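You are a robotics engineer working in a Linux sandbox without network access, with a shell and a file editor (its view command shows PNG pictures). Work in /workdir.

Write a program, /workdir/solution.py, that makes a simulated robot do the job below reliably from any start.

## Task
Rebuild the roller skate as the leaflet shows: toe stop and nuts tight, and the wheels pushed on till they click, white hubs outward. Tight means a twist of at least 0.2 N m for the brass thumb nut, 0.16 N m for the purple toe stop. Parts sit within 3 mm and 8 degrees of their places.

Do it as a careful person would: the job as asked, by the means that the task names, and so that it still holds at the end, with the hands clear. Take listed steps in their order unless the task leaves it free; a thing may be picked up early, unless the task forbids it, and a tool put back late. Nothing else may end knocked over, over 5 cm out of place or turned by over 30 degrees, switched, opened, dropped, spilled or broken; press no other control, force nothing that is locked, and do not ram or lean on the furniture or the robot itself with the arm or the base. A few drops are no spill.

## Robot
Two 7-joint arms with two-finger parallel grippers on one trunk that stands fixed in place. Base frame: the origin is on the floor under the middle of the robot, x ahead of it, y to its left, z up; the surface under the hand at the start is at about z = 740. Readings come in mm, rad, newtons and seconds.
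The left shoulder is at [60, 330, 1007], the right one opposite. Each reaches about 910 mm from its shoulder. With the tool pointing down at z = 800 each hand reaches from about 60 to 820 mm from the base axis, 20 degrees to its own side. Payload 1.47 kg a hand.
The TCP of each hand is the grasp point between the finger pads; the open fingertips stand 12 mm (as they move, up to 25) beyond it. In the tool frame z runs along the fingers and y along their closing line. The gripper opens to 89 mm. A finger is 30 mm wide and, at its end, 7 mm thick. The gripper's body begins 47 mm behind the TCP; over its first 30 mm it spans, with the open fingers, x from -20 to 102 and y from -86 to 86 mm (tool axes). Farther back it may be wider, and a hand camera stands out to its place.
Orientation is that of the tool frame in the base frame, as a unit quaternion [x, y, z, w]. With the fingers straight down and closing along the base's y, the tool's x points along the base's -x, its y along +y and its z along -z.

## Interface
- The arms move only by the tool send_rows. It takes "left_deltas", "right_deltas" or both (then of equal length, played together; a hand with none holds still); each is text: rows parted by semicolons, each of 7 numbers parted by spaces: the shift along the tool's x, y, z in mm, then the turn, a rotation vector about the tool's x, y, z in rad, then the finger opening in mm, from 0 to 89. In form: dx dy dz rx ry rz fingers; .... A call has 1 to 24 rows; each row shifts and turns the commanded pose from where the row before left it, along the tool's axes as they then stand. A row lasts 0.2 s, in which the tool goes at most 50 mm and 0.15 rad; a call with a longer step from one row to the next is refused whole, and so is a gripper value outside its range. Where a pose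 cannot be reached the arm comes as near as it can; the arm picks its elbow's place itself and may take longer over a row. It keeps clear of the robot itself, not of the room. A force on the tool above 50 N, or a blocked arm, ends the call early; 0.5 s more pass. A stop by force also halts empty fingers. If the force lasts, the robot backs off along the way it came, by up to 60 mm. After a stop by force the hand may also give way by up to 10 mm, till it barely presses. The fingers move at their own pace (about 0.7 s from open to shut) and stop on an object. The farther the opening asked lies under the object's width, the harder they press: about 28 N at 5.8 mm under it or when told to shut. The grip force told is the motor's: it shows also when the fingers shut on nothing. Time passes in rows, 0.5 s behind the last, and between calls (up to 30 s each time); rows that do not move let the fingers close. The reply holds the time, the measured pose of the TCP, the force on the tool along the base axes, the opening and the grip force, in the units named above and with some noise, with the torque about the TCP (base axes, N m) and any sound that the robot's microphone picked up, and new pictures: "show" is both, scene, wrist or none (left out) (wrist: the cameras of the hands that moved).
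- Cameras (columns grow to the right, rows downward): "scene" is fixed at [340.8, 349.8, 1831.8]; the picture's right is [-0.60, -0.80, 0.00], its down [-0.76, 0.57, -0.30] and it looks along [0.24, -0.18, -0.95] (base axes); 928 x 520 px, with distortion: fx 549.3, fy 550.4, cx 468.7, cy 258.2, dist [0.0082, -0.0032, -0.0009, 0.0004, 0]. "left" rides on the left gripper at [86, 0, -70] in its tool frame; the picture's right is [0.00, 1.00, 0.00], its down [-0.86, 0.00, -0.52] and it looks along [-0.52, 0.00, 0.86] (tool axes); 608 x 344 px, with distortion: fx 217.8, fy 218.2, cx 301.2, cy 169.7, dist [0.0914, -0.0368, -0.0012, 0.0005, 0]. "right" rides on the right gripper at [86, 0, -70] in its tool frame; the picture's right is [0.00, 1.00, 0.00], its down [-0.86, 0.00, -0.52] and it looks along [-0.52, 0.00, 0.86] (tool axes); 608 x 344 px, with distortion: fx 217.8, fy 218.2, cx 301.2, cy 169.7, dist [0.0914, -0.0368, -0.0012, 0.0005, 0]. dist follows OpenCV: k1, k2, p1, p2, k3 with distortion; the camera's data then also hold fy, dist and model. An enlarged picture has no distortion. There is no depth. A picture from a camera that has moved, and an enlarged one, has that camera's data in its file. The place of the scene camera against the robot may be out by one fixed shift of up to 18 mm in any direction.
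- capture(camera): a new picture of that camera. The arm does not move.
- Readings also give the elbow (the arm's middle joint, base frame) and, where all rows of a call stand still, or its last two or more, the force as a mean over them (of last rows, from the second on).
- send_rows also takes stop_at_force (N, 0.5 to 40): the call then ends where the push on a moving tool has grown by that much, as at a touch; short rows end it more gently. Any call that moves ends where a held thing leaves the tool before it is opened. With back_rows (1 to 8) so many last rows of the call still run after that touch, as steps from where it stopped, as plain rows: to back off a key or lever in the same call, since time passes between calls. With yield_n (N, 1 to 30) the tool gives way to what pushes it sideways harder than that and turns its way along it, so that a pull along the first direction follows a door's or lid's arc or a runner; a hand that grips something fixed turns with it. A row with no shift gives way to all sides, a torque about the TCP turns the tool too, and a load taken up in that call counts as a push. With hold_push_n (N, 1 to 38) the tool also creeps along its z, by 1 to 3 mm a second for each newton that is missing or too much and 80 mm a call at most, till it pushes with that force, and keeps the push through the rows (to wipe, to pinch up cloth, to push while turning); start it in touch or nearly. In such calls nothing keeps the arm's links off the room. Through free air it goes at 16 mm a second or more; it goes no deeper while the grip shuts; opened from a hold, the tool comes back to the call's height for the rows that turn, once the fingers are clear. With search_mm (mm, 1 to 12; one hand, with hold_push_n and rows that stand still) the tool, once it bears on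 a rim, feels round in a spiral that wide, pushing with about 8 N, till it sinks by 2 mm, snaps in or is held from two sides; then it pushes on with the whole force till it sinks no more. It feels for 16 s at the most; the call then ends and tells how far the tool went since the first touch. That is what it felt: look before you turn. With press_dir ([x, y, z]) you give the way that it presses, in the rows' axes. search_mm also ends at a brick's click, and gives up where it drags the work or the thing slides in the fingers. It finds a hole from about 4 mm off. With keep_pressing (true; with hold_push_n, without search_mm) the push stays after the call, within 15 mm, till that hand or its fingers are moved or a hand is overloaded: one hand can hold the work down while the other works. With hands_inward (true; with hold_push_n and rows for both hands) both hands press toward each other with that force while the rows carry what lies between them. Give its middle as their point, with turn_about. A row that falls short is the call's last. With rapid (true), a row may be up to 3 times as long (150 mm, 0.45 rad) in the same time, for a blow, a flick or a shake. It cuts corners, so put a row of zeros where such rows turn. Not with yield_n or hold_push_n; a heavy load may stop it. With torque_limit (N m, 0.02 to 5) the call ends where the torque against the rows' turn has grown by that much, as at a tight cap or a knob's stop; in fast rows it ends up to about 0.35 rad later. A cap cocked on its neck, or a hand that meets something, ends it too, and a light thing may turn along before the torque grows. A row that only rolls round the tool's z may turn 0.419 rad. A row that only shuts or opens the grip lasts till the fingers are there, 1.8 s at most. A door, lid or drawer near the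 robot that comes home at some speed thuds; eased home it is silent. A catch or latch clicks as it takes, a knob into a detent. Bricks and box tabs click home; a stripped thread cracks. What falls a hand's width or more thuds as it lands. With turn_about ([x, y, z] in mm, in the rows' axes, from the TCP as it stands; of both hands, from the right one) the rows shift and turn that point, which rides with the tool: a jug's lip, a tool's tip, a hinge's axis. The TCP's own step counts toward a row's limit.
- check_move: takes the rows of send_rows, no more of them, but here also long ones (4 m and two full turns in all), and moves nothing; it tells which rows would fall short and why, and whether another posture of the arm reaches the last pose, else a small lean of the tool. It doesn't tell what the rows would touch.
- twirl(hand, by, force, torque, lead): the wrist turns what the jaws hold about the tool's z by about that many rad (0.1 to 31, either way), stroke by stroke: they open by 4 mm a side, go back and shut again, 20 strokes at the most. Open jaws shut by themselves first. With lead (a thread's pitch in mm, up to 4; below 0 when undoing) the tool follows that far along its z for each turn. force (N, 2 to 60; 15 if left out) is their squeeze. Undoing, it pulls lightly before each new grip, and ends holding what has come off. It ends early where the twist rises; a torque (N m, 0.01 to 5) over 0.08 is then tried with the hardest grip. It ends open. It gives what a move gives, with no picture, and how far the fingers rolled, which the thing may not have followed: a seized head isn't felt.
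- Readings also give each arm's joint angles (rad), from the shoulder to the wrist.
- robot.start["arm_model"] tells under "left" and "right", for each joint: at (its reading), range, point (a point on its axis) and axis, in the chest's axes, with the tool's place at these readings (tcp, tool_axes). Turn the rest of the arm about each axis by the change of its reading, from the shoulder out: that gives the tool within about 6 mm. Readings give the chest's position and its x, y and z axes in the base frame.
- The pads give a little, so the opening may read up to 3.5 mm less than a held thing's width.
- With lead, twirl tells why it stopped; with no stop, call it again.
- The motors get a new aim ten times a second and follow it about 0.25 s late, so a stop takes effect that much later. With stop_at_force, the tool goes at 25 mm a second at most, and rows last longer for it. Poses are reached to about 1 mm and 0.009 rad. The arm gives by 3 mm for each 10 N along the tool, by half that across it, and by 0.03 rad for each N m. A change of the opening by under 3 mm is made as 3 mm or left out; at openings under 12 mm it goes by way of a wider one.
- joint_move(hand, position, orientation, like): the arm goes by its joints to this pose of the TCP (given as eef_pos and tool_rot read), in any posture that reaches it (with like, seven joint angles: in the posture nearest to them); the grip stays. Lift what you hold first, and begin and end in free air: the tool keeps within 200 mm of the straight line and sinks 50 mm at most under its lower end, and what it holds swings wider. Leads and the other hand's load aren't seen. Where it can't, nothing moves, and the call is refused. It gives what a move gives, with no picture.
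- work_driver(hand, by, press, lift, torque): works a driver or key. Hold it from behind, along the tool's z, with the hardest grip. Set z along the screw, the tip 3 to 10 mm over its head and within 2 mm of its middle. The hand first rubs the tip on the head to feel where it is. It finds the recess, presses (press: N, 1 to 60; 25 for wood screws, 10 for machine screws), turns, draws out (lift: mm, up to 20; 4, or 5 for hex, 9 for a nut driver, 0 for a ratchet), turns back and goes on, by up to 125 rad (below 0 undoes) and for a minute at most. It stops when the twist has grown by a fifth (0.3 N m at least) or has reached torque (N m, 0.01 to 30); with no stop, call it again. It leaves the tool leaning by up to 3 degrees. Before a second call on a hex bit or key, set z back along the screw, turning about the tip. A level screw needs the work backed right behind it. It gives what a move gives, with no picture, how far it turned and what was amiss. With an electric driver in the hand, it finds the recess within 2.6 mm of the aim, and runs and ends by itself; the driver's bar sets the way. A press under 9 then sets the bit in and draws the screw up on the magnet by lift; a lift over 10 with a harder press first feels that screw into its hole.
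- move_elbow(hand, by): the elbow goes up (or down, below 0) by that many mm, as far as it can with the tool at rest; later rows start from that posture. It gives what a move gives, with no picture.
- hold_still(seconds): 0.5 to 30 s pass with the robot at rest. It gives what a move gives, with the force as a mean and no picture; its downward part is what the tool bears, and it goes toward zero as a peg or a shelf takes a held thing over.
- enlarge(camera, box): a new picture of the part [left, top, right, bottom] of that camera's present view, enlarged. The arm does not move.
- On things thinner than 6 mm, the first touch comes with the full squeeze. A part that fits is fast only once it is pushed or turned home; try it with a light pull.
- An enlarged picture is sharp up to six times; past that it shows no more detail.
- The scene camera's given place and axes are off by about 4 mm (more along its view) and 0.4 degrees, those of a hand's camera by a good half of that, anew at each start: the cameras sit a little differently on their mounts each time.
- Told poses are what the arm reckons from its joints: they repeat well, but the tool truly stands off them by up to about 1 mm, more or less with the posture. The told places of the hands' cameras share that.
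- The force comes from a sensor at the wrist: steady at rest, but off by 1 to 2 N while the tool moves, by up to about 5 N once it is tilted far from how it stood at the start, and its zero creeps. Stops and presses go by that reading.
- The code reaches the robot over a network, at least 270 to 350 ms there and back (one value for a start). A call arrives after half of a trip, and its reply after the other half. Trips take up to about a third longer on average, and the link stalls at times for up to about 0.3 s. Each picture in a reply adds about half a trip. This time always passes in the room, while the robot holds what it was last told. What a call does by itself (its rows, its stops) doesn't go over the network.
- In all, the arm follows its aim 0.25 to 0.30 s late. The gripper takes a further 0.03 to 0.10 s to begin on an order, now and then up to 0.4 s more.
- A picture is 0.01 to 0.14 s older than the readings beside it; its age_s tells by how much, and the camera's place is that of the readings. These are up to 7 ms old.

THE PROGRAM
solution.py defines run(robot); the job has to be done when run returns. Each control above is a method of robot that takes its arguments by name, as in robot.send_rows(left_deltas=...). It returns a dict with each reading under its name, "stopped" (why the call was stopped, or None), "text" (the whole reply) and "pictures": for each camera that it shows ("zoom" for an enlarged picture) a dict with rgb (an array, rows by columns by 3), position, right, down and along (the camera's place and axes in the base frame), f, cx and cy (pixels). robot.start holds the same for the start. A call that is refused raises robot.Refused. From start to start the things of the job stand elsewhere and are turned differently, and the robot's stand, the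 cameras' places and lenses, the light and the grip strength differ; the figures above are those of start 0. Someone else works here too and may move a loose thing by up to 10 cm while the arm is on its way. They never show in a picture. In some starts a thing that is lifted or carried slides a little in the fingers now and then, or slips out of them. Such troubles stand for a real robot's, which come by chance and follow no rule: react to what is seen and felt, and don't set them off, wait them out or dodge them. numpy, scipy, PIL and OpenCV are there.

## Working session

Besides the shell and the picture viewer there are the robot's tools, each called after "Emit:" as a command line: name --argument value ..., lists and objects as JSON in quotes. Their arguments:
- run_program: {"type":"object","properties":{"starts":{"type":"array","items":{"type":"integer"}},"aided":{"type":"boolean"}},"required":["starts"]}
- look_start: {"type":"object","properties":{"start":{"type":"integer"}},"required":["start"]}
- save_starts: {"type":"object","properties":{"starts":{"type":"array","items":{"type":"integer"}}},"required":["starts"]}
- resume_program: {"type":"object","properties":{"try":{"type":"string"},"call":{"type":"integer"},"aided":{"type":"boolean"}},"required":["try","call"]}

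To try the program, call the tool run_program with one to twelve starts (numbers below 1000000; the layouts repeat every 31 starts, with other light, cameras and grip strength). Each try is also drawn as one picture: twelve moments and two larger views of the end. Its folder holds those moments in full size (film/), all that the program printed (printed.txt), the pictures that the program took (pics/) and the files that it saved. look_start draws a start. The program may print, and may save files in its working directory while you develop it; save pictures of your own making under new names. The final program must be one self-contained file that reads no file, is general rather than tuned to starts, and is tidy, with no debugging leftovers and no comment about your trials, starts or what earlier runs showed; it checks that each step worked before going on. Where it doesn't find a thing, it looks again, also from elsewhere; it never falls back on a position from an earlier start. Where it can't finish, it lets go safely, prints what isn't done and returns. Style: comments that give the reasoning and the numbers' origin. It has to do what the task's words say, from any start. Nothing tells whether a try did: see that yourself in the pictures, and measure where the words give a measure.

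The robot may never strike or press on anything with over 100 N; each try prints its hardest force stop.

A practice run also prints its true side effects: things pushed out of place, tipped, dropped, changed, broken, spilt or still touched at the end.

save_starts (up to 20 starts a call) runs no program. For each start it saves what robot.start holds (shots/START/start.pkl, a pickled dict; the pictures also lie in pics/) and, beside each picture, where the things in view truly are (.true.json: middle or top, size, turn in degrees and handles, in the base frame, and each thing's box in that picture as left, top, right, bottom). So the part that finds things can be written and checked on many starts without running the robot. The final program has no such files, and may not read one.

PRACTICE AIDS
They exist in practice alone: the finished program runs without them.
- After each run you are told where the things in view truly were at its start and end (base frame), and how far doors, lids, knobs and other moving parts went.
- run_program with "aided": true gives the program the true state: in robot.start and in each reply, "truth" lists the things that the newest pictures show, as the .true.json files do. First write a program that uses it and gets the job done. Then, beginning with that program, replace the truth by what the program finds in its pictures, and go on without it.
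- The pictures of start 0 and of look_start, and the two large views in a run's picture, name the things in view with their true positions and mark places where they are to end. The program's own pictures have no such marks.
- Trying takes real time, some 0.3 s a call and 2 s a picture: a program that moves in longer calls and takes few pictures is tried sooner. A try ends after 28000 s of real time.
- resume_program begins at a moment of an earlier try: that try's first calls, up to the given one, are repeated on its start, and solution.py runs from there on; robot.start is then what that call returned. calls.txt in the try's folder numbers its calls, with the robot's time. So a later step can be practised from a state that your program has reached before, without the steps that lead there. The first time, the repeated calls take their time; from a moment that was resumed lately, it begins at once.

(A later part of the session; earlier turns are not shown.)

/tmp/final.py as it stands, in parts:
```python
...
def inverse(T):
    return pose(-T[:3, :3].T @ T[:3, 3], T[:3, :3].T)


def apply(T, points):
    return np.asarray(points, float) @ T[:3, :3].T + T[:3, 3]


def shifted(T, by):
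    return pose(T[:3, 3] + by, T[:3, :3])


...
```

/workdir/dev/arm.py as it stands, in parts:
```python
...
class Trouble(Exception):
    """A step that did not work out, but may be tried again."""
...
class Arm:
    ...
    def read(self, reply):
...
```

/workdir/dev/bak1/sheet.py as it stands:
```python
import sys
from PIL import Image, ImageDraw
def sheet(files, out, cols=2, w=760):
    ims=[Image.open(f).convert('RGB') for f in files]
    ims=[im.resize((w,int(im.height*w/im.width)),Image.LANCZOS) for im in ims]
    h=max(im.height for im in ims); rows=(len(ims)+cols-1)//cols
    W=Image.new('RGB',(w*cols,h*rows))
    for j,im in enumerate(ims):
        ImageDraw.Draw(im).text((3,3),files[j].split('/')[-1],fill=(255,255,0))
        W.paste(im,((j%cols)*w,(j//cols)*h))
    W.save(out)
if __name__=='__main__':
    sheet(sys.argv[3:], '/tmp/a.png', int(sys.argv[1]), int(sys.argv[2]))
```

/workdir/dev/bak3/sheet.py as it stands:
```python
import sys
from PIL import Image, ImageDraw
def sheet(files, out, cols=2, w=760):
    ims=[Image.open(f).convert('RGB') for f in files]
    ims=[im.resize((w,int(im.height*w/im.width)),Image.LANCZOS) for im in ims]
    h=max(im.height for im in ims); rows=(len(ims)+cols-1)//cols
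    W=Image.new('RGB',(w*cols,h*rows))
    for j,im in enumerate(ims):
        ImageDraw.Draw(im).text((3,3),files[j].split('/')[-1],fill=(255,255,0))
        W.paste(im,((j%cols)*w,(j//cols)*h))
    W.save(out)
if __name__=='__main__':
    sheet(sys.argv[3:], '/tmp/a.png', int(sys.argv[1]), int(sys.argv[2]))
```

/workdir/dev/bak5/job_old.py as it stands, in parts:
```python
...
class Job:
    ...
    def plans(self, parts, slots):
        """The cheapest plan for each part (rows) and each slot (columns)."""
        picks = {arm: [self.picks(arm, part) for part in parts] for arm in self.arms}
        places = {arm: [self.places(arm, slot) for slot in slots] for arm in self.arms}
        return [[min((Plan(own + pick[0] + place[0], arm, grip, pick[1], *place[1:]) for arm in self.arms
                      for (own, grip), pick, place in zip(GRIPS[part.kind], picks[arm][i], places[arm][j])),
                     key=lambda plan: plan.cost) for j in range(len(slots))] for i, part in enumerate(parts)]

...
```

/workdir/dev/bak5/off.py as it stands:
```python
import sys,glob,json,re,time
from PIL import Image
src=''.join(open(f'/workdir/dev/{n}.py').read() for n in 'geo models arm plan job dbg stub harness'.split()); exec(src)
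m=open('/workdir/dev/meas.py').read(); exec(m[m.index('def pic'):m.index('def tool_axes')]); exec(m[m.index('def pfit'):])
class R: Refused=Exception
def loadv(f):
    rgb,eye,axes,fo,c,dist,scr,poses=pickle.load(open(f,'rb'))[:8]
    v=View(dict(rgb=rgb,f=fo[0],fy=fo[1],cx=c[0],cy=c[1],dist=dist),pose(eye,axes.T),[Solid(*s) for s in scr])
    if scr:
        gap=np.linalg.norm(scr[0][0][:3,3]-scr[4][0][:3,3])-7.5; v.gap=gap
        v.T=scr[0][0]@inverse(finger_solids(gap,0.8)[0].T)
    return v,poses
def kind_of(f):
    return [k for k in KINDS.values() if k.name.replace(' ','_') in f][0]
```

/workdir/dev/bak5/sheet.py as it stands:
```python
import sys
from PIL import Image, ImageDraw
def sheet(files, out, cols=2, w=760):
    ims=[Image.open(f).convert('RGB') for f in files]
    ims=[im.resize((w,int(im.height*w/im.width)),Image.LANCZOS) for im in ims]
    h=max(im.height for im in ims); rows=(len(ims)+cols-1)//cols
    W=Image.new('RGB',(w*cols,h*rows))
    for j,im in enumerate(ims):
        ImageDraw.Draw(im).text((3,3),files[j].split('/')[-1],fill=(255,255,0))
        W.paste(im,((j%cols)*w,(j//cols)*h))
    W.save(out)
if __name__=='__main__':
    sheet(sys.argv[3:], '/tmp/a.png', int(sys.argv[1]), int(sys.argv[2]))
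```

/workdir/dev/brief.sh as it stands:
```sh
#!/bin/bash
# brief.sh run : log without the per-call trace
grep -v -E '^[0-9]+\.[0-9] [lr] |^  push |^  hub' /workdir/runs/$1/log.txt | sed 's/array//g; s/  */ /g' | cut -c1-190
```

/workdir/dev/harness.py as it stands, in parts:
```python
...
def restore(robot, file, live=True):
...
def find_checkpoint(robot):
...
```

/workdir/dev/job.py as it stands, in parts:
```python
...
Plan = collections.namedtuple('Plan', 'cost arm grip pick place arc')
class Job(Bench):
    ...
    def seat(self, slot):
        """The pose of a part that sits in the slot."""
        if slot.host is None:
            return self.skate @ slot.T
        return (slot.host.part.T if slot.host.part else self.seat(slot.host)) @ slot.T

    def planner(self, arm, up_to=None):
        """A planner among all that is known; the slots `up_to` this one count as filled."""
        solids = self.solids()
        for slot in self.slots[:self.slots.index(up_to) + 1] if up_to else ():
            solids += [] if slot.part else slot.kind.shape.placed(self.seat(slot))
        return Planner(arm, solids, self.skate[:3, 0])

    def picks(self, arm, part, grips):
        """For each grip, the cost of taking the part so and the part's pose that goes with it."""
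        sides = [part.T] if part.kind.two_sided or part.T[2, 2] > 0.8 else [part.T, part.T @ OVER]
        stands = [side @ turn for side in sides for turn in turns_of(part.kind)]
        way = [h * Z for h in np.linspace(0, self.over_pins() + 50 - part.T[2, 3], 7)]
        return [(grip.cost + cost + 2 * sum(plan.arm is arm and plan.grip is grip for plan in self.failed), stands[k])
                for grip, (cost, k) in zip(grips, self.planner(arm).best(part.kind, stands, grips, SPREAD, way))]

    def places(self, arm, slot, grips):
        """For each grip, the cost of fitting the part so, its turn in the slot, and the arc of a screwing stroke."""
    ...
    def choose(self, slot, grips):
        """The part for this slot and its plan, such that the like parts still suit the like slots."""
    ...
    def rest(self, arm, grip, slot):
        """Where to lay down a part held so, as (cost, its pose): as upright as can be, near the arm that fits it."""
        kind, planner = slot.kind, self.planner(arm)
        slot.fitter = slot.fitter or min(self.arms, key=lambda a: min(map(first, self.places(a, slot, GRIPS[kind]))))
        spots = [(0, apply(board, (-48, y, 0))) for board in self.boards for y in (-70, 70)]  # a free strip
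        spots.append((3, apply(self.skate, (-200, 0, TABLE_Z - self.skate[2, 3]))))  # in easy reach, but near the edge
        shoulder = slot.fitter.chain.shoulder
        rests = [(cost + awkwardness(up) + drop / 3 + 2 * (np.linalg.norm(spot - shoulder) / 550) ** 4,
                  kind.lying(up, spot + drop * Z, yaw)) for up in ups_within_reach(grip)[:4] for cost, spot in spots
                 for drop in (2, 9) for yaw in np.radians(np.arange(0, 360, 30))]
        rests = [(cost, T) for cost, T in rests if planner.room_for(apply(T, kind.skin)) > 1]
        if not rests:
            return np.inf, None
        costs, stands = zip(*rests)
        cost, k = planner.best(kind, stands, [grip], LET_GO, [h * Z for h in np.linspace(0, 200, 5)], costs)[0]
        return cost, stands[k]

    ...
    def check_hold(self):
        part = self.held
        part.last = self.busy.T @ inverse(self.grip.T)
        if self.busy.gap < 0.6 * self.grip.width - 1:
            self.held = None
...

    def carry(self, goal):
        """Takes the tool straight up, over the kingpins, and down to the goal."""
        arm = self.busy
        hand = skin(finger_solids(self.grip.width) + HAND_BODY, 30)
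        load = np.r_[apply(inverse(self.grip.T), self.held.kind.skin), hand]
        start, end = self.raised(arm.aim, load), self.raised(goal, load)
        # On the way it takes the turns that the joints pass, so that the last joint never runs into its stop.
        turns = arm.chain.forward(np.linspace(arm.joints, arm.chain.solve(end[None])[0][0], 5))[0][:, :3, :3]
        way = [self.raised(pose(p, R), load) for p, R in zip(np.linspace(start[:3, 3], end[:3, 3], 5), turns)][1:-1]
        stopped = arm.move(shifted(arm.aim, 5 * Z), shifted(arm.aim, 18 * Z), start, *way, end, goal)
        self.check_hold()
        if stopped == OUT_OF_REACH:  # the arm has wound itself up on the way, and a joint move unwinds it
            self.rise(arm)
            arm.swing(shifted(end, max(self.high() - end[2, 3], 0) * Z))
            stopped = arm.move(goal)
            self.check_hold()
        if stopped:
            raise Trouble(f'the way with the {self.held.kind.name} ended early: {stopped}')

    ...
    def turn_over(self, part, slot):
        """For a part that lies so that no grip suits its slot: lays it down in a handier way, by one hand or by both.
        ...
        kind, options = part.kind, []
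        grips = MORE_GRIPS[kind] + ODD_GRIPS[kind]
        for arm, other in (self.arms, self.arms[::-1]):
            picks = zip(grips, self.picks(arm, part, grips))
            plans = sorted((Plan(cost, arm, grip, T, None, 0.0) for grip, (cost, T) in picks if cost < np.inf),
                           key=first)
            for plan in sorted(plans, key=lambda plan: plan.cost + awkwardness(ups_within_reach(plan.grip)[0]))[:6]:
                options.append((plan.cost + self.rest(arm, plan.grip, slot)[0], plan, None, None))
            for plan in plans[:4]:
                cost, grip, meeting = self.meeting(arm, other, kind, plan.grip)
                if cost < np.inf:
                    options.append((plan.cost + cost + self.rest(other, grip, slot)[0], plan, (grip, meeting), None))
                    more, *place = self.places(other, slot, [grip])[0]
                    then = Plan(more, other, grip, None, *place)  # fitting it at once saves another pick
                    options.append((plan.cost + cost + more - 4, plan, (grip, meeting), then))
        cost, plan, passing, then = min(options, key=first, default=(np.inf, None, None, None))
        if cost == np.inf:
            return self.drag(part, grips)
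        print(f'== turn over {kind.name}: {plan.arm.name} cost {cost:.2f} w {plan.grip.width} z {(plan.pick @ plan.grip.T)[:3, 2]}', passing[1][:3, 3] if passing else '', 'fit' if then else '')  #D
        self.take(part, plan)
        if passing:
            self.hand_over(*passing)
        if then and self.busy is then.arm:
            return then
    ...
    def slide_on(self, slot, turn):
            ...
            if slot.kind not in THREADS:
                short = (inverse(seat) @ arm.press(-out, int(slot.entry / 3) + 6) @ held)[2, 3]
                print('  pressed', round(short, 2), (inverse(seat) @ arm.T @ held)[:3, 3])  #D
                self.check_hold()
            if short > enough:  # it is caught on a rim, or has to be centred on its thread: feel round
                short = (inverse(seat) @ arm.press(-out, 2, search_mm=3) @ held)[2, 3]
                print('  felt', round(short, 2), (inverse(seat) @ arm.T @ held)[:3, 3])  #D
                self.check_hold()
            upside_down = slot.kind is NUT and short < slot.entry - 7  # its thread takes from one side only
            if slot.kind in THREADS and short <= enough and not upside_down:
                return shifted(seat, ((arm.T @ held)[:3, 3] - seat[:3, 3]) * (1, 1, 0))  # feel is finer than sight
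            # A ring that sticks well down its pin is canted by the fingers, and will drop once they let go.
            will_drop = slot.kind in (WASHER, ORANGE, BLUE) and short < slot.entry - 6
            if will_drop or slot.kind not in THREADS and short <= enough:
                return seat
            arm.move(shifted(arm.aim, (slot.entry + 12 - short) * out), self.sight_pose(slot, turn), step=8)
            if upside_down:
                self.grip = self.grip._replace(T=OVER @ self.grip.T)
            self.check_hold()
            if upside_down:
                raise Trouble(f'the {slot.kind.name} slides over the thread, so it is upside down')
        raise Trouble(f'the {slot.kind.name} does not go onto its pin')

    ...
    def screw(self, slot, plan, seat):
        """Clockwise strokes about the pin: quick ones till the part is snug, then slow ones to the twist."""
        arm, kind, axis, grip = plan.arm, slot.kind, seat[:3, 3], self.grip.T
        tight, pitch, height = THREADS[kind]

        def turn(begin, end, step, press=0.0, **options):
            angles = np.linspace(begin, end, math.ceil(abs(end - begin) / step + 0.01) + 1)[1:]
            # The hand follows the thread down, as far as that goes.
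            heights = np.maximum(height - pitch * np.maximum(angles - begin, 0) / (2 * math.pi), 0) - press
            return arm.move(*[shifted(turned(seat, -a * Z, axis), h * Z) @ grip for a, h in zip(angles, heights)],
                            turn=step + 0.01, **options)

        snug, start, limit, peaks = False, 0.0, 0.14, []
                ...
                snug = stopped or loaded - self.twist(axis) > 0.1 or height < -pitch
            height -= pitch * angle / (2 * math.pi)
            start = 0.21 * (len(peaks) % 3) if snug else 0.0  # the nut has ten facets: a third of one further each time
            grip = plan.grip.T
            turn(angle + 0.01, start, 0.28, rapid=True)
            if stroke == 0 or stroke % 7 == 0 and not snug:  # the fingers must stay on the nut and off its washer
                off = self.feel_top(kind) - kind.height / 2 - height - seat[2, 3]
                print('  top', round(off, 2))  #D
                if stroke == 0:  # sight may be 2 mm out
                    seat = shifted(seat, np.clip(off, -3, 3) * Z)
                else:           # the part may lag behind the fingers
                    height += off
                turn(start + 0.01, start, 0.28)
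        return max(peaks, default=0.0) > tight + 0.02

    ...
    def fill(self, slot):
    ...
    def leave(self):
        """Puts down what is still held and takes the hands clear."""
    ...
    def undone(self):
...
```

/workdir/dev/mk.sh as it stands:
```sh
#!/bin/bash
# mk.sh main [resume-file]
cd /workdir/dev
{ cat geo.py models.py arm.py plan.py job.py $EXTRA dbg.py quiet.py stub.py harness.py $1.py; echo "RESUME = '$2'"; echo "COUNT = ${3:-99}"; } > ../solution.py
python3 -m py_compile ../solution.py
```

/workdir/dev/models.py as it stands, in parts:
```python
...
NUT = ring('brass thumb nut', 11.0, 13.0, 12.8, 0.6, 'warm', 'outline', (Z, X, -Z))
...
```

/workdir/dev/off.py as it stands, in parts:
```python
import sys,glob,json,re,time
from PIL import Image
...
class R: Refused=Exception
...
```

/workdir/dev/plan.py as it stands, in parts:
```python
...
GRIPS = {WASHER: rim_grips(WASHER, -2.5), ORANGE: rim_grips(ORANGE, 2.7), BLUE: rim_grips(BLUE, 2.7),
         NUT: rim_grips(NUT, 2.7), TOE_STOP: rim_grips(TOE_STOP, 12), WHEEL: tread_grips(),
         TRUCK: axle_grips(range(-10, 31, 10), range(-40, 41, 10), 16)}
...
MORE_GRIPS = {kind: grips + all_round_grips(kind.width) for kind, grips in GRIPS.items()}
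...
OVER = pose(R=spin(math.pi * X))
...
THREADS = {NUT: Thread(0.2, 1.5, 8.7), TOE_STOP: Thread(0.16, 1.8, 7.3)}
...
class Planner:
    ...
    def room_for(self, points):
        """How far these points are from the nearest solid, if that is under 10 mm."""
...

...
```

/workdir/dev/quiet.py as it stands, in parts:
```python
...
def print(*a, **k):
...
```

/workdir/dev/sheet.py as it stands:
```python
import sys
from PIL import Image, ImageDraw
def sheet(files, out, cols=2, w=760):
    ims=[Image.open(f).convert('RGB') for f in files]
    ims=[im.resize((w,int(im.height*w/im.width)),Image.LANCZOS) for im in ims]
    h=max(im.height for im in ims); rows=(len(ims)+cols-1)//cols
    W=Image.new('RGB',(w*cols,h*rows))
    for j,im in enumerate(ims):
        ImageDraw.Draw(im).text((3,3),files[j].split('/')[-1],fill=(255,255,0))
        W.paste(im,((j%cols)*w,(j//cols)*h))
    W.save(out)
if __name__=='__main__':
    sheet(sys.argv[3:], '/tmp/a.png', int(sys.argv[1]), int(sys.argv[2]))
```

```bash
cd /workdir/dev; python3 - <<'E'
def rep(f, pairs):
    s=open(f).read()
    for a,b in pairs:
        assert s.count(a)==1,(f,a,s.count(a))
        s=s.replace(a,b)
    open(f,'w').write(s)
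rep('job.py',[
("""            upside_down = slot.kind is NUT and short < slot.entry - 7  # its thread takes from one side only
            if slot.kind in THREADS and short <= enough and not upside_down:
""","""            if slot.kind in THREADS and short <= enough:
"""),
("""            if will_drop or slot.kind not in THREADS and short <= enough:
""","""            if will_drop or short <= enough:
"""),
("""            if upside_down:
                self.grip = self.grip._replace(T=OVER @ self.grip.T)
            self.check_hold()
            if upside_down:
                raise Trouble(f'the {slot.kind.name} slides over the thread, so it is upside down')
""","""            self.check_hold()
"""),
("""        arm, kind, axis, grip = plan.arm, slot.kind, seat[:3, 3], self.grip.T
        tight, pitch, height = THREADS[kind]
""","""        arm, kind, axis = plan.arm, slot.kind, seat[:3, 3]
        tight, pitch, height = THREADS[kind]
        felt = (arm.T @ inverse(self.grip.T))[2, 3] - seat[2, 3]
        grip = shifted(self.grip.T, min(felt - height, 0) * Z)  # the first stroke must not lift it off the thread
"""),
("""                if stroke == 0:  # sight may be 2 mm out
""","""                if stroke == 0 and off < -6:  # a nut's thread takes from one side only; else it drops by 9 mm
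                    part, self.held = self.held, None
                    part.T = part.last = self.seat(slot) @ OVER
                    raise Trouble(f'the {kind.name} has not taken the thread, so it must be upside down')
                if stroke == 0:  # sight may be 2 mm out
"""),
("""        rests = [(cost, T) for cost, T in rests if planner.room_for(apply(T, kind.skin)) > 1]
""","""        # What is let go on its rim had better roll along the table than toward its edge.
        rests = [(cost + 6 * abs(T[:3, 2] @ self.skate[:3, 1]), T) for cost, T in rests
                 if planner.room_for(apply(T, kind.skin)) > 1]
"""),
])
E
cat > t46.py <<'E'
exec(open('/workdir/dev/off.py').read())
class Stop(Exception): pass
def take(part,plan): raise Stop
for ck in ('032_start10/ck348','032_start10/ck519'):
    job=restore(R(),f'/workdir/runs/{ck}.pkl',live=False); job.take=take
    slot=[s for s in job.slots if not s.part][0]; print(slot.name)
    part=[p for p in job.parts if p.kind is NUT and not p.slot][0]
    part.T=job.seat(slot)@OVER
    print([round(min(c for c,_ in job.picks(a,part,MORE_GRIPS[NUT])),1) for a in job.arms])
    for G in (GRIPS,MORE_GRIPS):
        p,plan=job.choose(slot,G[NUT]); print('  direct',round(plan.cost,1),plan.arm.name,p is part)
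    try: job.turn_over(part,slot)
    except Stop: pass
E
python3 t46.py
cat > e18.py <<'E'

def run(robot):
    """the nut is believed upside down, so it is turned over, found wrong on the thread, and turned back"""
    job = restore(robot, find_checkpoint(robot))
    slot = [s for s in job.slots if not s.part][0]
    for p in job.parts:
        if p.kind is NUT and not p.slot: p.T = p.last = p.T @ OVER
    try:
        job.fill(slot)
    except Defeat as why:
        print('DEFEAT', why)
    job.leave()
    print('NOTE', job.undone())
E
./mk.sh e18 ""; ls ../runs/043_start48/ck*
```

```text
rear brass thumb nut
[np.float64(3.9), np.float64(4.5)]
  direct inf left True
  direct inf left True
== turn over brass thumb nut: left cost 14.16 w 26.0 z [ 0.32 -0.12 -0.94] [ 657.54   30.23 1017.57] 
front brass thumb nut
[np.float64(3.6), np.float64(4.2)]
  direct inf left True
  direct inf left True
== turn over brass thumb nut: left cost 8.25 w 26.0 z [ 0.34 -0.   -0.94] [ 657.54   30.23 1017.57] fit
../runs/043_start48/ck105.pkl
../runs/043_start48/ck123.pkl
../runs/043_start48/ck141.pkl
../runs/043_start48/ck158.pkl
../runs/043_start48/ck172.pkl
../runs/043_start48/ck189.pkl
../runs/043_start48/ck207.pkl
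../runs/043_start48/ck222.pkl
../runs/043_start48/ck241.pkl
../runs/043_start48/ck259.pkl
../runs/043_start48/ck26.pkl
../runs/043_start48/ck277.pkl
../runs/043_start48/ck454.pkl
../runs/043_start48/ck677.pkl
../runs/043_start48/ck701.pkl
../runs/043_start48/ck724.pkl
../runs/043_start48/ck752.pkl
../runs/043_start48/ck779.pkl
```

Emit:
resume_program --try "043_start48" --call 277

```text
start 48: the program ran to its end; ended at 1787 s after 530 calls; force stops 0; side effects: none; picture: runs/045_start48/film.png
truly, at the start (base frame, mm): steel washer middle [664.0, 295.0, 760.0], turned -90.0 degrees; orange cushion middle [665.0, 350.0, 756.0], turned -90.0 degrees; blue cushion middle [665.0, 405.0, 755.0], turned -90.0 degrees; steel washer middle [665.0, 460.0, 760.0], turned -90.0 degrees; skate truck middle [561.0, 474.0, 773.0], turned 0.0 degrees; steel washer middle [647.0, -60.0, 760.0], turned -78.0 degrees; orange cushion middle [658.0, -113.0, 756.0], turned -78.0 degrees; blue cushion middle [669.0, -167.0, 755.0], turned -78.0 degrees; steel washer middle [680.0, -221.0, 760.0], turned -78.0 degrees; skate truck middle [580.0, -255.0, 773.0], turned 12.0 degrees; pink wheel middle [559.0, 293.0, 780.0], turned -68.0 degrees; pink wheel middle [560.0, 361.0, 780.0], turned -68.0 degrees; brass thumb nut middle [665.0, 518.0, 755.0], turned -90.0 degrees; pink wheel middle [543.0, -78.0, 780.0], turned -149.0 degrees; pink wheel middle [557.0, -144.0, 780.0], turned -149.0 degrees; brass thumb nut middle [691.0, -278.0, 755.0], turned -78.0 degrees
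truly, at the end (base frame, mm): steel washer middle [761.0, 110.0, 912.0], turned -165.0 degrees; orange cushion middle [760.0, 110.0, 921.0], turned -57.0 degrees; blue cushion middle [760.0, 110.0, 938.0], turned -66.0 degrees; steel washer middle [760.0, 110.0, 946.0], turned 70.0 degrees; skate truck middle [662.0, 110.0, 926.0], turned -180.0 degrees; steel washer middle [676.0, 110.0, 946.0], turned -29.0 degrees; orange cushion middle [675.0, 110.0, 921.0], turned -41.0 degrees; blue cushion middle [676.0, 110.0, 938.0], turned -10.0 degrees; steel washer middle [675.0, 110.0, 912.0], turned 6.0 degrees; skate truck middle [773.0, 110.0, 926.0], turned -2.0 degrees; pink wheel middle [559.0, 292.0, 780.0], turned -180.0 degrees; pink wheel middle [560.0, 360.0, 780.0], turned -180.0 degrees; brass thumb nut middle [760.0, 110.0, 954.0], turned 155.0 degrees; pink wheel middle [543.0, -78.0, 780.0], turned -164.0 degrees; pink wheel middle [557.0, -144.0, 780.0], turned -137.0 degrees; brass thumb nut middle [691.0, -278.0, 755.0], turned -78.0 degrees
NOTE resuming (np.float64(1.7656634876885668), '/workdir/runs/043_start48/ck277.pkl')
== turn over brass thumb nut: left cost 13.73 w 26.0 z [ 0.15 -0.09 -0.98] [ 657.56   29.1  1024.33] 
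rear brass thumb nut: the brass thumb nut has not taken the thread, so it must be upside down; trying again
== turn over brass thumb nut: left cost 45.82 w 26.0 z [ 0.66  0.38 -0.64]  
== turn over brass thumb nut: left cost 20.57 w 26.0 z [-0.17  0.   -0.98]  
rear brass thumb nut: the fingers closed to 9.2 mm on the brass thumb nut; trying again
rear brass thumb nut: the brass thumb nut has not taken the thread, so it must be upside down; trying again
== turn over brass thumb nut: left cost 46.42 w 26.0 z [ 0.6   0.22 -0.77]  
rear brass thumb nut: the brass thumb nut is not where it was; trying again
== turn over brass thumb nut: left cost 13.88 w 26.0 z [ 0.  0. -1.] [ 657.56   29.1  1032.98] 
rear brass thumb nut: the brass thumb nut has not taken the thread, so it must be upside down; trying again
== turn over brass thumb nut: left cost 14.20 w 26.0 z [ 0.32 -0.12 -0.94] [ 657.56   29.1  1017.3 ] 
NOTE ['front brass thumb nut not fitted', 'rear left wheel not fitted', 'rear right wheel not fitted', 'front right wheel not fitted', 'front left wheel not fitted']
```

```bash
cd /workdir/dev; ./brief.sh 045_start48 | cut -c1-170 | head -150
```

```text
NOTE resuming (np.float64(1.7656634876885668), '/workdir/runs/043_start48/ck277.pkl')
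== turn over brass thumb nut: left cost 13.73 w 26.0 z [ 0.15 -0.09 -0.98] [ 657.56 29.1 1024.33] 
 pick brass thumb nut 0.58 (([666. , 517.29, 753.72]), ([ 0.31, 0.49, -2.56]), ([ 0., 0., -0.]))
 held 0.53 [-0.34 0.52 0.56] [-0. -0.86 -0. ] slid 0.63 [0.9 0.51 1.43] [ 0.1 -0.79 0.01]
 handed 26.5 [-0.7 -0.3 0.1] [ 0.5 0.3 -0.4] [ 0.08 0.38 -0.09]
 lay down right 6.79 [517.56 109.24 747.54] [0. 0. 1.]
 wide brass thumb nut [517.56 109.24 755. ] [[446.0, 76.0, 746.0], [517.0, 106.0, 746.0], [447.0, 51.0, 746.0], [451.0, 100.0, 746.0], [424.0, 42.0, 746.0], [423.0, 67.0,
 stray 0.37 [422.74 54.87 753.01] [-0.95 0. 0.31]
 two looks 0.21 [430.59 58.76 775.99] [ 1. 0. -0.] leaning 0.29 [434.07 52.98 776.32] [-0.95 0. 0.33]
 air 22.7
 room 22.7 True
 stray 0.85 [516.79 106.45 747.04] [-0.01 -0.01 1. ]
 two looks 0.74 [516.75 106.29 744.8 ] [-0. 0. 1.] leaning 0.75 [516.73 106.29 744.82] [-0.01 0.01 1. ]
 air -0.7
 room 0.0 True
== rear brass thumb nut: left cost 5.73 from [516.75 106.29 745.51] z [ 0.41 0.49 -0.77] -> [ 0.49 0.41 -0.77] arc 110
 pick brass thumb nut 0.7 (([517.05, 107.24, 744. ]), ([ 0.3 , 0.95, -1.51]), ([-0., 0., 0.]))
 held 0.65 [0.98 0.33 0.16] [-0.02 0.09 -0. ] slid 0.68 [ 0.46 0.34 -2.42] [-0.39 0.84 -0.01]
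 host 0.86 [0.26 0.13 0.43] pin 0.79 [-0.01 -0.01 0. ]
 felt -1.46 [ 1.76 1.04 -1.46]
 stroke 8.7 False 110 [-1.01 -0.65 8.62] F [ 0.7 -1.8 1.9] 26.0
 top -9.32
rear brass thumb nut: the brass thumb nut has not taken the thread, so it must be upside down; trying again
== turn over brass thumb nut: left cost 45.82 w 26.0 z [ 0.66 0.38 -0.64] 
 pick brass thumb nut 0.56 (([759.78, 109.85, 955.29]), ([0.18, 0.82, 0.19]), ([0., 0., 0.]))
 lay down left 41.59 [617.48 474.03 765.53] [1. 0. 0.]
 wide brass thumb nut [617.48 474.03 755. ] [[620.0, 474.0, 756.0], [576.0, 322.0, 756.0], [458.0, 516.0, 746.0]]
 stray 0.49 [621.44 474.26 763.33] [-0.97 -0. 0.24]
 two looks 0.48 [618.84 471.21 761.24] [ 1. 0. -0.] leaning 0.4 [616.81 468.75 762.69] [-0.98 0. 0.18]
 air -1.5
 room -0.8 True
 stray 0.36 [554.17 323.14 762.59] [-0.96 0. 0.28]
 two looks 0.19 [556.19 330.51 772.09] [ 1. 0. -0.] leaning 0.26 [556.2 326.97 772.95] [-0.96 -0.01 0.28]
 air 9.3
 room 8.5 False
 wide brass thumb nut [547.7 384.14 755. ] [[448.0, 303.0, 746.0], [622.0, 474.0, 756.0], [447.0, 256.0, 746.0], [451.0, 279.0, 746.0], [453.0, 327.0, 746.0], [574.0, 328
 stray 0.4 [452.85 312.88 752.59] [ 1. -0. 0.05]
 two looks 0.25 [453.85 313.05 754.63] [ 1. -0. 0.] leaning 0.31 [453.57 313.47 755.61] [ 1. -0. 0.05]
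 air 2.7
 room 2.7 True
 stray 0.62 [617.93 468.06 765.11] [1. 0. 0.01]
 two looks 0.63 [618.28 468.55 763.1 ] [ 1. -0. 0.] leaning 0.63 [618.27 468.55 763.1 ] [1. 0. 0.]
 air 0.3
 room -0.8 True
== turn over brass thumb nut: left cost 20.57 w 26.0 z [-0.17 0. -0.98] 
 pick brass thumb nut 0.44 (([617.86, 468.9 , 762.41]), ([-0.48, 0.27, -0.34]), ([-0. , 0. , 2.97]))
 lay down left 11.53 [617.48 474.03 770.82] [-0.5 0. 0.87]
 wide brass thumb nut [617.48 474.03 755. ] [[624.0, 473.0, 756.0], [600.0, 476.0, 756.0], [576.0, 321.0, 756.0], [458.0, 513.0, 746.0]]
 stray 0.55 [618.4 471.39 764.67] [-0.08 -0.01 1. ]
 two looks 0.47 [618.43 471.01 761.45] [ 0. -0. -1.] leaning 0.54 [618.67 471.21 761.92] [-0.22 -0.02 0.98]
 air 3.8
 room 3.0 True
== rear brass thumb nut: left cost 6.30 from [618.67 471.21 761.92] z [ 0.33 -0.36 -0.87] -> [ 0.43 0.25 -0.87] arc 100
 pick brass thumb nut 0.43 (([617.57, 471.94, 762.48]), ([-1.1 , 0.73, 0.56]), ([0., 0., 0.]))
rear brass thumb nut: the fingers closed to 9.2 mm on the brass thumb nut; trying again
 wide brass thumb nut [618.67 471.21 755. ] [[632.0, 475.0, 756.0], [576.0, 322.0, 756.0], [459.0, 514.0, 746.0], [553.0, 315.0, 756.0]]
 stray 0.6 [628.24 475.2 765.94] [-0.07 -0.03 1. ]
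 two looks 0.44 [628.15 475.29 761.68] [ 0. -0. 1.] leaning 0.52 [628.5 475.13 762.33] [-0.22 0.04 0.97]
 air 4.0
 room 3.3 True
== rear brass thumb nut: left cost 7.59 from [628.5 475.13 762.33] z [ 0.76 0.19 -0.62] -> [ 0.49 0.41 -0.77] arc 110
 pick brass thumb nut 0.48 (([627.91, 476.13, 763.89]), ([-0.59, 1. , 1.56]), ([-0., 0., -0.]))
 held 0.47 [1.79 0.46 0.32] [-0.02 0.01 0. ] slid 0.6 [1.06 0.2 2.75] [-0.38 15.31 0.08]
 host 0.89 [0.14 0.18 0.6 ] pin 0.84 [-0. -0.01 0. ]
 felt -9.19 [ 0.43 0.22 -9.06]
 stroke 8.7 False 110 [0.19 0.6 8.39] F [-0.2 0.9 0.5] 25.5
 top -9.72
rear brass thumb nut: the brass thumb nut has not taken the thread, so it must be upside down; trying again
== turn over brass thumb nut: left cost 46.42 w 26.0 z [ 0.6 0.22 -0.77] 
 pick brass thumb nut 0.22 (([731.77, 99.95, 955.23]), ([-27.83, -9.08, 0.13]), ([ 0., -0., -0.]))
rear brass thumb nut: the brass thumb nut is not where it was; trying again
 wide brass thumb nut [717.59 109.08 902.62] [[760.0, 109.0, 955.0], [638.0, 109.0, 906.0], [718.0, 109.0, 906.0], [798.0, 109.0, 906.0]]
 stray 0.51 [663.37 96.19 913.64] [-0.99 -0. 0.15]
 two looks 0.31 [652.2 84.27 937.07] [ 1. 0. -0.] leaning 0.27 [651.45 86.49 939.48] [-0.96 0.01 0.28]
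 air 184.3
 room -4.5 False
 stray 0.5 [735.26 136.7 914.5 ] [-0.98 0.01 0.2 ]
 two looks 0.17 [735.19 135.54 910.73] [1. 0. 0.] leaning 0.22 [741.3 139.16 910.88] [-0.85 -0. 0.53]
 air 157.3
 room -1.3 True
 stray 0.57 [772.57 134.29 914.06] [ 1. -0. -0.]
 two looks 0.24 [777.72 136.39 897.36] [ 1. -0. 0.] leaning 0.29 [777.82 135.95 897.73] [ 1. -0. -0.06]
 air 144.6
 room -14.0 True
 wide brass thumb nut [759.6 109.03 755. ] [[697.0, 263.0, 756.0], [806.0, 241.0, 746.0], [828.0, 248.0, 746.0]]
 stray 0.44 [698.79 266.71 762.51] [ 1. 0. -0.01]
 two looks 0.25 [699.2 264.32 769.29] [ 1. 0. -0.] leaning 0.26 [699.21 264.26 769.54] [ 1. 0. -0.01]
 air 6.5
 room 5.8 True
 stray 0.36 [817.69 248.08 753.01] [-0.98 0.01 0.2 ]
 two looks 0.16 [815.13 242.61 759.65] [ 1. 0. -0.] leaning 0.26 [812.15 246.38 760.07] [-0.98 0.03 0.19]
 air 6.6
 room 6.6 True
 stray 0.39 [818.26 247.88 752.71] [-0.97 0.01 0.25]
 two looks 0.18 [815.29 243.01 759.73] [1. 0. 0.] leaning 0.24 [812.35 246.69 759.79] [-0.98 0.01 0.21]
 air 6.3
 room 6.3 True
 wide brass thumb nut [737.55 18.07 755. ] [[646.0, -54.0, 756.0]]
 stray 0.33 [647.03 -53.36 761.47] [-0.97 0.01 0.23]
 wide brass thumb nut [737.63 201.07 755. ] [[790.0, 314.0, 746.0], [811.0, 326.0, 746.0], [814.0, 290.0, 746.0], [786.0, 351.0, 746.0], [809.0, 350.0, 746.0]]
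 stray 0.38 [803.83 316.51 753.19] [-0.98 0.04 0.22]
 two looks 0.24 [794.91 307.21 784.21] [1. 0. 0.] leaning 0.3 [795.06 309.55 787.49] [-0.96 0.01 0.29]
 air 33.9
 room 33.9 False
 stray 0.39 [796.4 314.53 752.52] [-0.85 0.03 0.53]
 two looks 0.21 [799.74 314.45 758.43] [ 1. -0. -0.] leaning 0.26 [794.98 312.21 760.49] [-0.85 -0. 0.53]
 air 6.9
 room 6.9 False
 stray 0.38 [795.91 360.49 752.98] [-0.33 0.04 0.94]
 two looks 0.25 [794.42 346.65 764.23] [ 1. -0. -0.] leaning 0.3 [794.21 354.21 768.11] [-0.5 0.14 0.85]
 air 11.5
 room 11.5 False
 wide brass thumb nut [927.55 17.99 755. ] [[1000.0, 171.0, 746.0], [991.0, 149.0, 746.0]]
 stray 0.57 [1001.41 171.83 751.45] [-0.74 0.01 0.67]
 two looks 0.11 [999.96 173.84 764.64] [1. 0. 0.] leaning 0.31 [990.81 167.97 764.97] [-0.79 0.01 0.61]
 air 11.7
 room 11.7 True
 wide brass thumb nut [927.63 200.99 755. ] [[927.0, 285.0, 746.0], [996.0, 252.0, 746.0], [808.0, 320.0, 746.0], [811.0, 286.0, 746.0]]
 stray 0.56 [934.36 285.9 754.66] [-0.83 -0.04 0.56]
 two looks 0.34 [914.58 280.38 787.33] [1. 0. 0.] leaning 0.46 [919.22 281.27 786.05] [-0.84 -0.04 0.54]
 air 32.4
 room 32.4 True
 stray 0.47 [800.6 314.36 746.66] [-0.96 -0.02 0.29]
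 two looks 0.31 [796.56 308.38 777.96] [ 1. -0. -0.] leaning 0.35 [796.68 310.78 775.95] [-0.97 -0.02 0.25]
 air 25.2
 room 25.2 False
 stray 0.47 [799.78 313.19 752.93] [-0.96 -0.02 0.28]
 two looks 0.27 [795.42 306.77 788.37] [1. 0. 0.] leaning 0.37 [795.11 308.24 788.26] [-0.97 -0.02 0.23]
 air 34.7
 room 34.7 False
 wide brass thumb nut [547.55 18.14 755. ] [[445.0, -42.0, 746.0], [546.0, -52.0, 756.0], [557.0, -117.0, 756.0], [440.0, -18.0, 746.0], [524.0, -60.0, 756.0], [463.0, -2
 stray 0.38 [453.35 -56.25 753.15] [ 1. -0. -0.05]
 two looks 0.25 [450.1 -58.7 739.57] [ 1. -0. 0.] leaning 0.26 [449.88 -65.9 738.55] [ 1. -0. -0.04]
 air -13.2
 room -13.2 True
 stray 0.4 [534.13 -50.69 762.7 ] [0.99 0. 0.15]
 two looks 0.24 [539.64 -49.42 757.38] [ 1. -0. 0.] leaning 0.39 [534.3 -51.08 760.04] [ 0.99 -0. 0.17]
 air 6.7
 room -3.2 True
 stray 0.25 [ 535.09 -119.36 762.75] [ 1. -0. 0.03]
 stray 0.3 [451.23 -6.2 753.17] [-0.86 0.02 0.5 ]
 stray 0.41 [540.49 -49.42 762.75] [ 0.99 -0. 0.15]
 two looks 0.26 [540.23 -52.15 748.88] [ 1. -0. 0.] leaning 0.34 [536.44 -52.3 748.98] [ 0.99 -0. 0.16]
 air -4.4
 room -4.5 True
 stray 0.38 [452.91 -54.31 752.9 ] [ 1. -0. -0.01]
 two looks 0.27 [450.04 -57.4 740.45] [ 1. 0. -0.] leaning 0.25 [449.95 -65.32 740.4 ] [ 1. -0. -0.]
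 air -12.3
 room -12.3 True
 wide brass thumb nut [547.63 201.14 755. ] [[447.0, 90.0, 746.0], [445.0, 185.0, 746.0], [446.0, 114.0, 746.0], [444.0, 138.0, 746.0], [451.0, 161.0, 746.0], [451.0, 67.
```

```bash
cd /workdir/dev; ./brief.sh 045_start48 | cut -c1-170 | sed -n '150,400p' | grep -v -E "^ (air|room|stroke|step)" | tail -62; ls ../runs/045_start48/ | grep '^f' | head -40
```

```text
 wide brass thumb nut [547.63 201.14 755. ] [[447.0, 90.0, 746.0], [445.0, 185.0, 746.0], [446.0, 114.0, 746.0], [444.0, 138.0, 746.0], [451.0, 161.0, 746.0], [451.0, 67.
 stray 0.26 [438.53 67.46 752.72] [-0.81 0.05 0.58]
 stray 0.41 [452.42 192.04 752.28] [-0.89 -0.04 0.45]
 two looks 0.24 [450.73 191.95 744.14] [1. 0. 0.] leaning 0.26 [452.67 192.09 743.45] [-0.96 -0.01 0.28]
 stray 0.39 [442.57 113.04 753.08] [-0.94 0.01 0.33]
 two looks 0.26 [443.77 115.03 749.53] [ 1. -0. -0.] leaning 0.29 [441.33 111.81 748.6 ] [-0.95 0.01 0.33]
 stray 0.41 [442.52 115.5 752.97] [-0.94 0.01 0.33]
 two looks 0.25 [443.74 115.02 749.22] [ 1. -0. 0.] leaning 0.27 [441.37 113.97 748.62] [-0.95 0.01 0.32]
 stray 0.33 [444.53 165.92 752.95] [ 1. -0. 0.04]
 two looks 0.27 [444.03 165.76 749.61] [1. 0. 0.] leaning 0.32 [446.87 165.86 750.99] [-0.96 0. 0.27]
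 stray 0.35 [452.85 61.73 752.99] [ 1. 0. -0.04]
 two looks 0.26 [449.83 62.45 740.82] [ 1. 0. -0.] leaning 0.25 [450.39 61.68 741.02] [1. 0. 0.04]
 wide brass thumb nut [ 737.48 -164.93 755. ] [[711.0, -307.0, 756.0], [734.0, -300.0, 756.0], [580.0, -130.0, 756.0]]
 stray 0.43 [ 729.5 -294.91 762.78] [-0.95 -0.01 0.3 ]
 two looks 0.29 [ 730.19 -289.7 755.94] [1. 0. 0.] leaning 0.26 [ 728.17 -298.4 753.91] [-0.96 0.02 0.26]
 stray 0.42 [ 728.77 -294.95 763.18] [ 0.99 0.01 -0.11]
 two looks 0.26 [ 730.06 -291.12 750.54] [1. 0. 0.] leaning 0.33 [ 728.68 -299.54 750.74] [ 0.99 0. -0.12]
 wide brass thumb nut [737.7 384.07 755. ] [[628.0, 472.0, 756.0], [793.0, 381.0, 746.0], [811.0, 301.0, 746.0], [787.0, 333.0, 746.0], [807.0, 347.0, 746.0], [790.0, 309
 stray 0.69 [626.32 473. 751.03] [-0. 0.01 1. ]
 two looks 0.63 [627.53 472.02 755.32] [0. 0. 1.] leaning 0.65 [627.6 472. 755.24] [-0.01 -0. 1. ]
== turn over brass thumb nut: left cost 13.88 w 26.0 z [ 0. 0. -1.] [ 657.56 29.1 1032.98] 
 pick brass thumb nut 0.63 (([627.84, 473.25, 753.58]), ([ 0.25, 1.27, -1.92]), ([-0., -0., -0.]))
 held 0.54 [-0.04 -0.42 0.3 ] [ 0.04 -0.69 0. ] slid 0.65 [ 0.59 -0.49 0.94] [ 0.07 -1. -0. ]
 handed 26.9 [ 0.5 -0.8 0.1] [ 1. 1. -1.4] [-0.16 -0.05 0.34]
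 lay down right 6.95 [517.56 109.24 747.54] [0. 0. 1.]
 wide brass thumb nut [517.56 109.24 755. ] [[517.0, 108.0, 746.0], [447.0, 75.0, 746.0], [447.0, 51.0, 746.0], [449.0, 99.0, 746.0], [426.0, 39.0, 746.0], [426.0, 63.0, 
 stray 0.87 [517.54 107.09 747.16] [-0.01 -0.01 1. ]
 two looks 0.76 [517.55 107.07 745.11] [-0. 0. 1.] leaning 0.76 [517.52 107.08 745.19] [-0.01 0. 1. ]
== rear brass thumb nut: left cost 8.29 from [517.55 107.07 745.5 ] z [ 0.32 0.38 -0.87] -> [ 0.43 0.25 -0.87] arc 100
 pick brass thumb nut 0.72 (([517.64, 107.67, 742.58]), ([ 0.09, 0.6 , -2.92]), ([-0., -0., 0.]))
 held 0.53 [ 0.83 0.38 -0.07] [ 0.01 -0.11 0. ] slid 0.62 [ 0.17 0.4 -2.33] [ 0.04 -0.08 0. ]
 host 0.79 [0.63 0.45 0.42] pin 0.71 [0.02 0.01 0. ]
 felt -1.46 [-0.26 0.92 -1.46]
 top -9.59
rear brass thumb nut: the brass thumb nut has not taken the thread, so it must be upside down; trying again
== turn over brass thumb nut: left cost 14.20 w 26.0 z [ 0.32 -0.12 -0.94] [ 657.56 29.1 1017.3 ] 
 pick brass thumb nut 0.49 (([760.56, 108.84, 956.55]), ([ 0.96, -0.2 , 1.44]), ([-0., 0., 0.]))
 held 0.51 [-0.58 0.1 0.18] [-0.03 0.18 0. ] slid 0.54 [0.11 0.1 1.53] [ 1.16 1.05 -0.02]
 handed 26.9 [ 0.7 -0.8 0.2] [ 0.8 1. -1.5] [-0.1 -0.29 -0.03]
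 lay down right 6.78 [517.56 109.24 747.54] [0. 0. 1.]
 wide brass thumb nut [517.56 109.24 755. ] [[517.0, 109.0, 746.0], [447.0, 78.0, 746.0], [447.0, 54.0, 746.0], [451.0, 101.0, 746.0], [428.0, 40.0, 746.0], [426.0, 64.0,
 stray 0.86 [517.43 108.44 746.61] [ 0.01 -0. 1. ]
 two looks 0.77 [517.42 108.32 745.18] [-0. 0. 1.] leaning 0.77 [517.39 108.38 745.16] [-0.02 0. 1. ]
== rear brass thumb nut: left cost 9.74 from [517.42 108.32 745.51] z [ 0.41 0.49 -0.77] -> [ 0.49 0.41 -0.77] arc 110
 pick brass thumb nut 0.72 (([517.69, 109.3 , 744.17]), ([ 0.27, 0.98, -1.34]), ([-0., 0., 0.]))
 held 0.6 [0.85 0.29 0.15] [ 0.01 -0. -0. ] slid 0.65 [ 0.44 0.31 -2.56] [-0.08 1.1 -0. ]
 host 0.88 [0.25 0.29 0.29] pin 0.83 [-0. -0.01 0. ]
 felt 7.91 [0.17 0.62 7.96]
 top -1.38
 top 0.39
 top -0.38
 tightened 0.317 drift -0.046 8
 seated 0.55 [-0.05 -0.8 0.93] [ 0.39 1.34 -0. ]
NOTE ['front brass thumb nut not fitted', 'rear left wheel not fitted', 'rear right wheel not fitted', 'front right wheel not fitted', 'front left wheel not fitted']
f001_pick_brass_thumb_nut.jpg
f002_wide_brass_thumb_nut.jpg
f003_stray_brass_thumb_nut.jpg
f004_stray2_brass_thumb_nut.jpg
f005_stray2_brass_thumb_nut.jpg
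f006_stray_brass_thumb_nut.jpg
f007_stray2_brass_thumb_nut.jpg
f008_stray2_brass_thumb_nut.jpg
f009_pick_brass_thumb_nut.jpg
f010_sight_rear_brass_thumb_nut.jpg
f011_pick_brass_thumb_nut.jpg
f012_wide_brass_thumb_nut.jpg
f013_stray_brass_thumb_nut.jpg
f014_stray2_brass_thumb_nut.jpg
f015_stray2_brass_thumb_nut.jpg
f016_stray_brass_thumb_nut.jpg
f017_stray2_brass_thumb_nut.jpg
f018_stray2_brass_thumb_nut.jpg
f019_wide_brass_thumb_nut.jpg
f020_stray_brass_thumb_nut.jpg
f021_stray2_brass_thumb_nut.jpg
f022_stray2_brass_thumb_nut.jpg
f023_stray_brass_thumb_nut.jpg
f024_stray2_brass_thumb_nut.jpg
f025_stray2_brass_thumb_nut.jpg
f026_pick_brass_thumb_nut.jpg
f027_wide_brass_thumb_nut.jpg
f028_stray_brass_thumb_nut.jpg
f029_stray2_brass_thumb_nut.jpg
f030_stray2_brass_thumb_nut.jpg
f031_pick_brass_thumb_nut.jpg
f032_wide_brass_thumb_nut.jpg
f033_stray_brass_thumb_nut.jpg
f034_stray2_brass_thumb_nut.jpg
f035_stray2_brass_thumb_nut.jpg
f036_pick_brass_thumb_nut.jpg
f037_sight_rear_brass_thumb_nut.jpg
f038_pick_brass_thumb_nut.jpg
f039_wide_brass_thumb_nut.jpg
f040_stray_brass_thumb_nut.jpg
```

```bash
cd /workdir/runs/045_start48; python3 ../../dev/sheet.py 3 1500 f027* f029* f030* f031* f034* f035* f036* f037* f038*
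```

```text
(no output)
```

View /tmp/a.png

```text
read_image /tmp/a.png failed: ret.returncode=1, ret.stderr=b'convert: the picture is 4500x2559 pixels; each side may be at most 4096\n'
```

```bash
cd /workdir/runs/045_start48; python3 ../../dev/sheet.py 3 500 f027* f029* f030* f031* f034* f035* f036* f037* f038*
```

```text
(no output)
```

View /tmp/a.png

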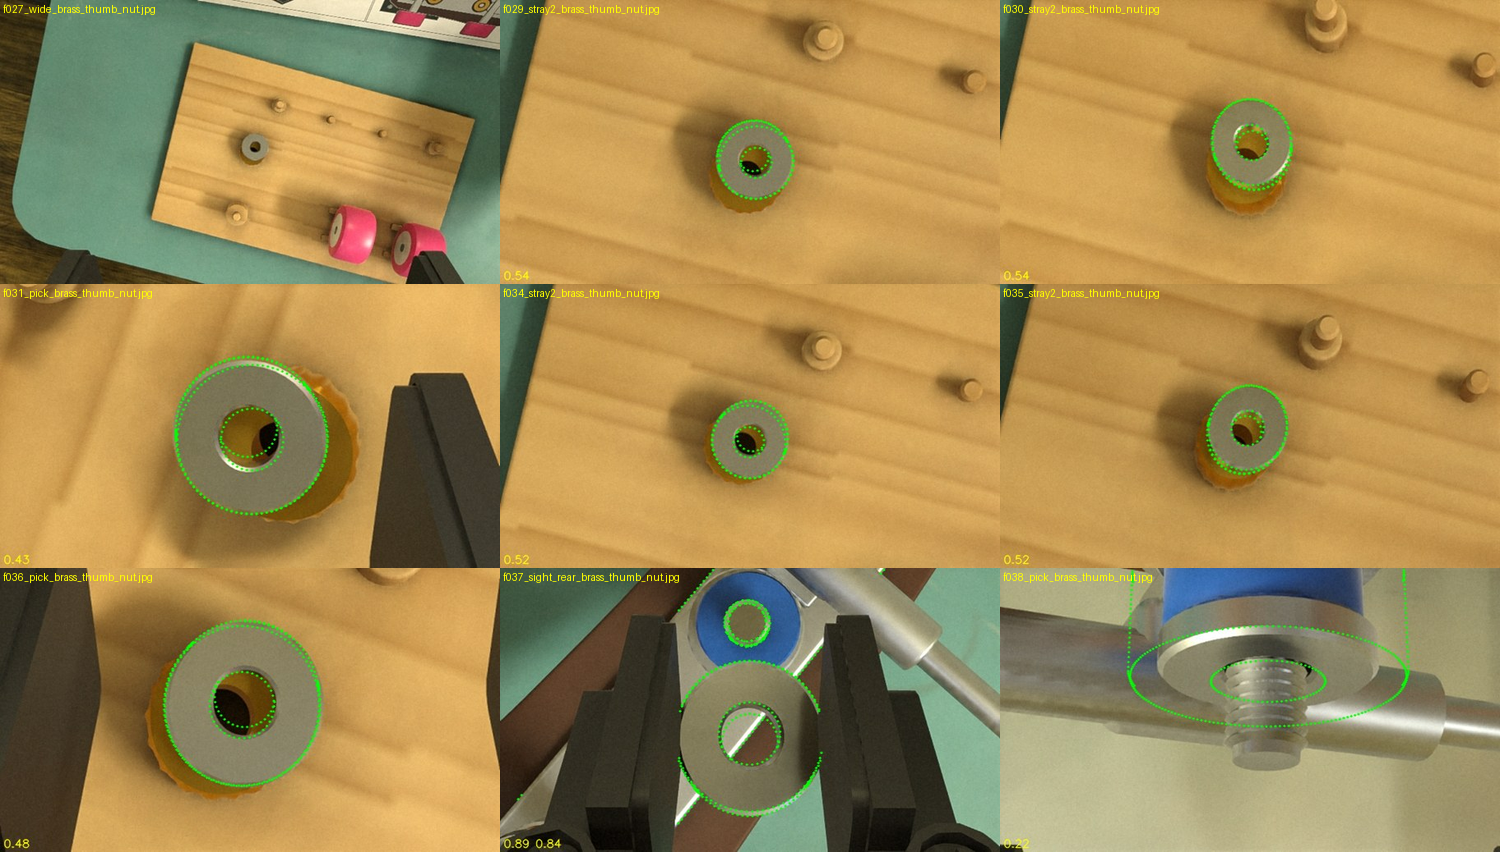

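```bash
cd /workdir/dev; cat > rep.py <<'E'
def rep(f, pairs):
    s=open(f).read()
    for a,b in pairs:
        assert s.count(a)==1,(f,a,s.count(a))
        s=s.replace(a,b)
    open(f,'w').write(s)
E
python3 - <<'E'
exec(open('rep.py').read())
rep('job.py',[
("""            for plan in plans[:4]:
                cost, grip, meeting = self.meeting(arm, other, kind, plan.grip)
                if cost < np.inf:
                    options.append((plan.cost + cost + self.rest(other, grip, slot)[0], plan, (grip, meeting), None))
                    more, *place = self.places(other, slot, [grip])[0]
                    then = Plan(more, other, grip, None, *place)  # fitting it at once saves another pick
                    options.append((plan.cost + cost + more - 4, plan, (grip, meeting), then))
""","""            meetings = ((*self.meeting(arm, other, kind, plan.grip), plan) for plan in plans[:20])
            for cost, grip, meeting, plan in itertools.islice((m for m in meetings if m[0] < np.inf), 4):
                options.append((plan.cost + cost + self.rest(other, grip, slot)[0], plan, (grip, meeting), None))
                more, *place = self.places(other, slot, [grip])[0]
                then = Plan(more, other, grip, None, *place)  # fitting it at once saves another pick
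                options.append((plan.cost + cost + more - 4, plan, (grip, meeting), then))
""")])
E
sed -i "s#for ck in ('032_start10/ck348','032_start10/ck519'):#for ck in ('032_start10/ck348','043_start48/ck277','043_start48/ck454','043_start49/ck'+sys.argv[1]):#; s/    try: job.turn_over(part,slot)/    t0=time.time()\n    try: job.turn_over(part,slot)/; s/except Stop: pass/except Stop: print(time.time()-t0)/" t46.py; ls ../runs/043_start49/ck*; 
```

```text
../runs/043_start49/ck155.pkl
../runs/043_start49/ck171.pkl
../runs/043_start49/ck188.pkl
../runs/043_start49/ck206.pkl
../runs/043_start49/ck222.pkl
../runs/043_start49/ck241.pkl
../runs/043_start49/ck26.pkl
../runs/043_start49/ck260.pkl
../runs/043_start49/ck278.pkl
../runs/043_start49/ck294.pkl
../runs/043_start49/ck310.pkl
../runs/043_start49/ck324.pkl
../runs/043_start49/ck498.pkl
../runs/043_start49/ck699.pkl
../runs/043_start49/ck722.pkl
../runs/043_start49/ck747.pkl
../runs/043_start49/ck773.pkl
../runs/043_start49/ck797.pkl
```

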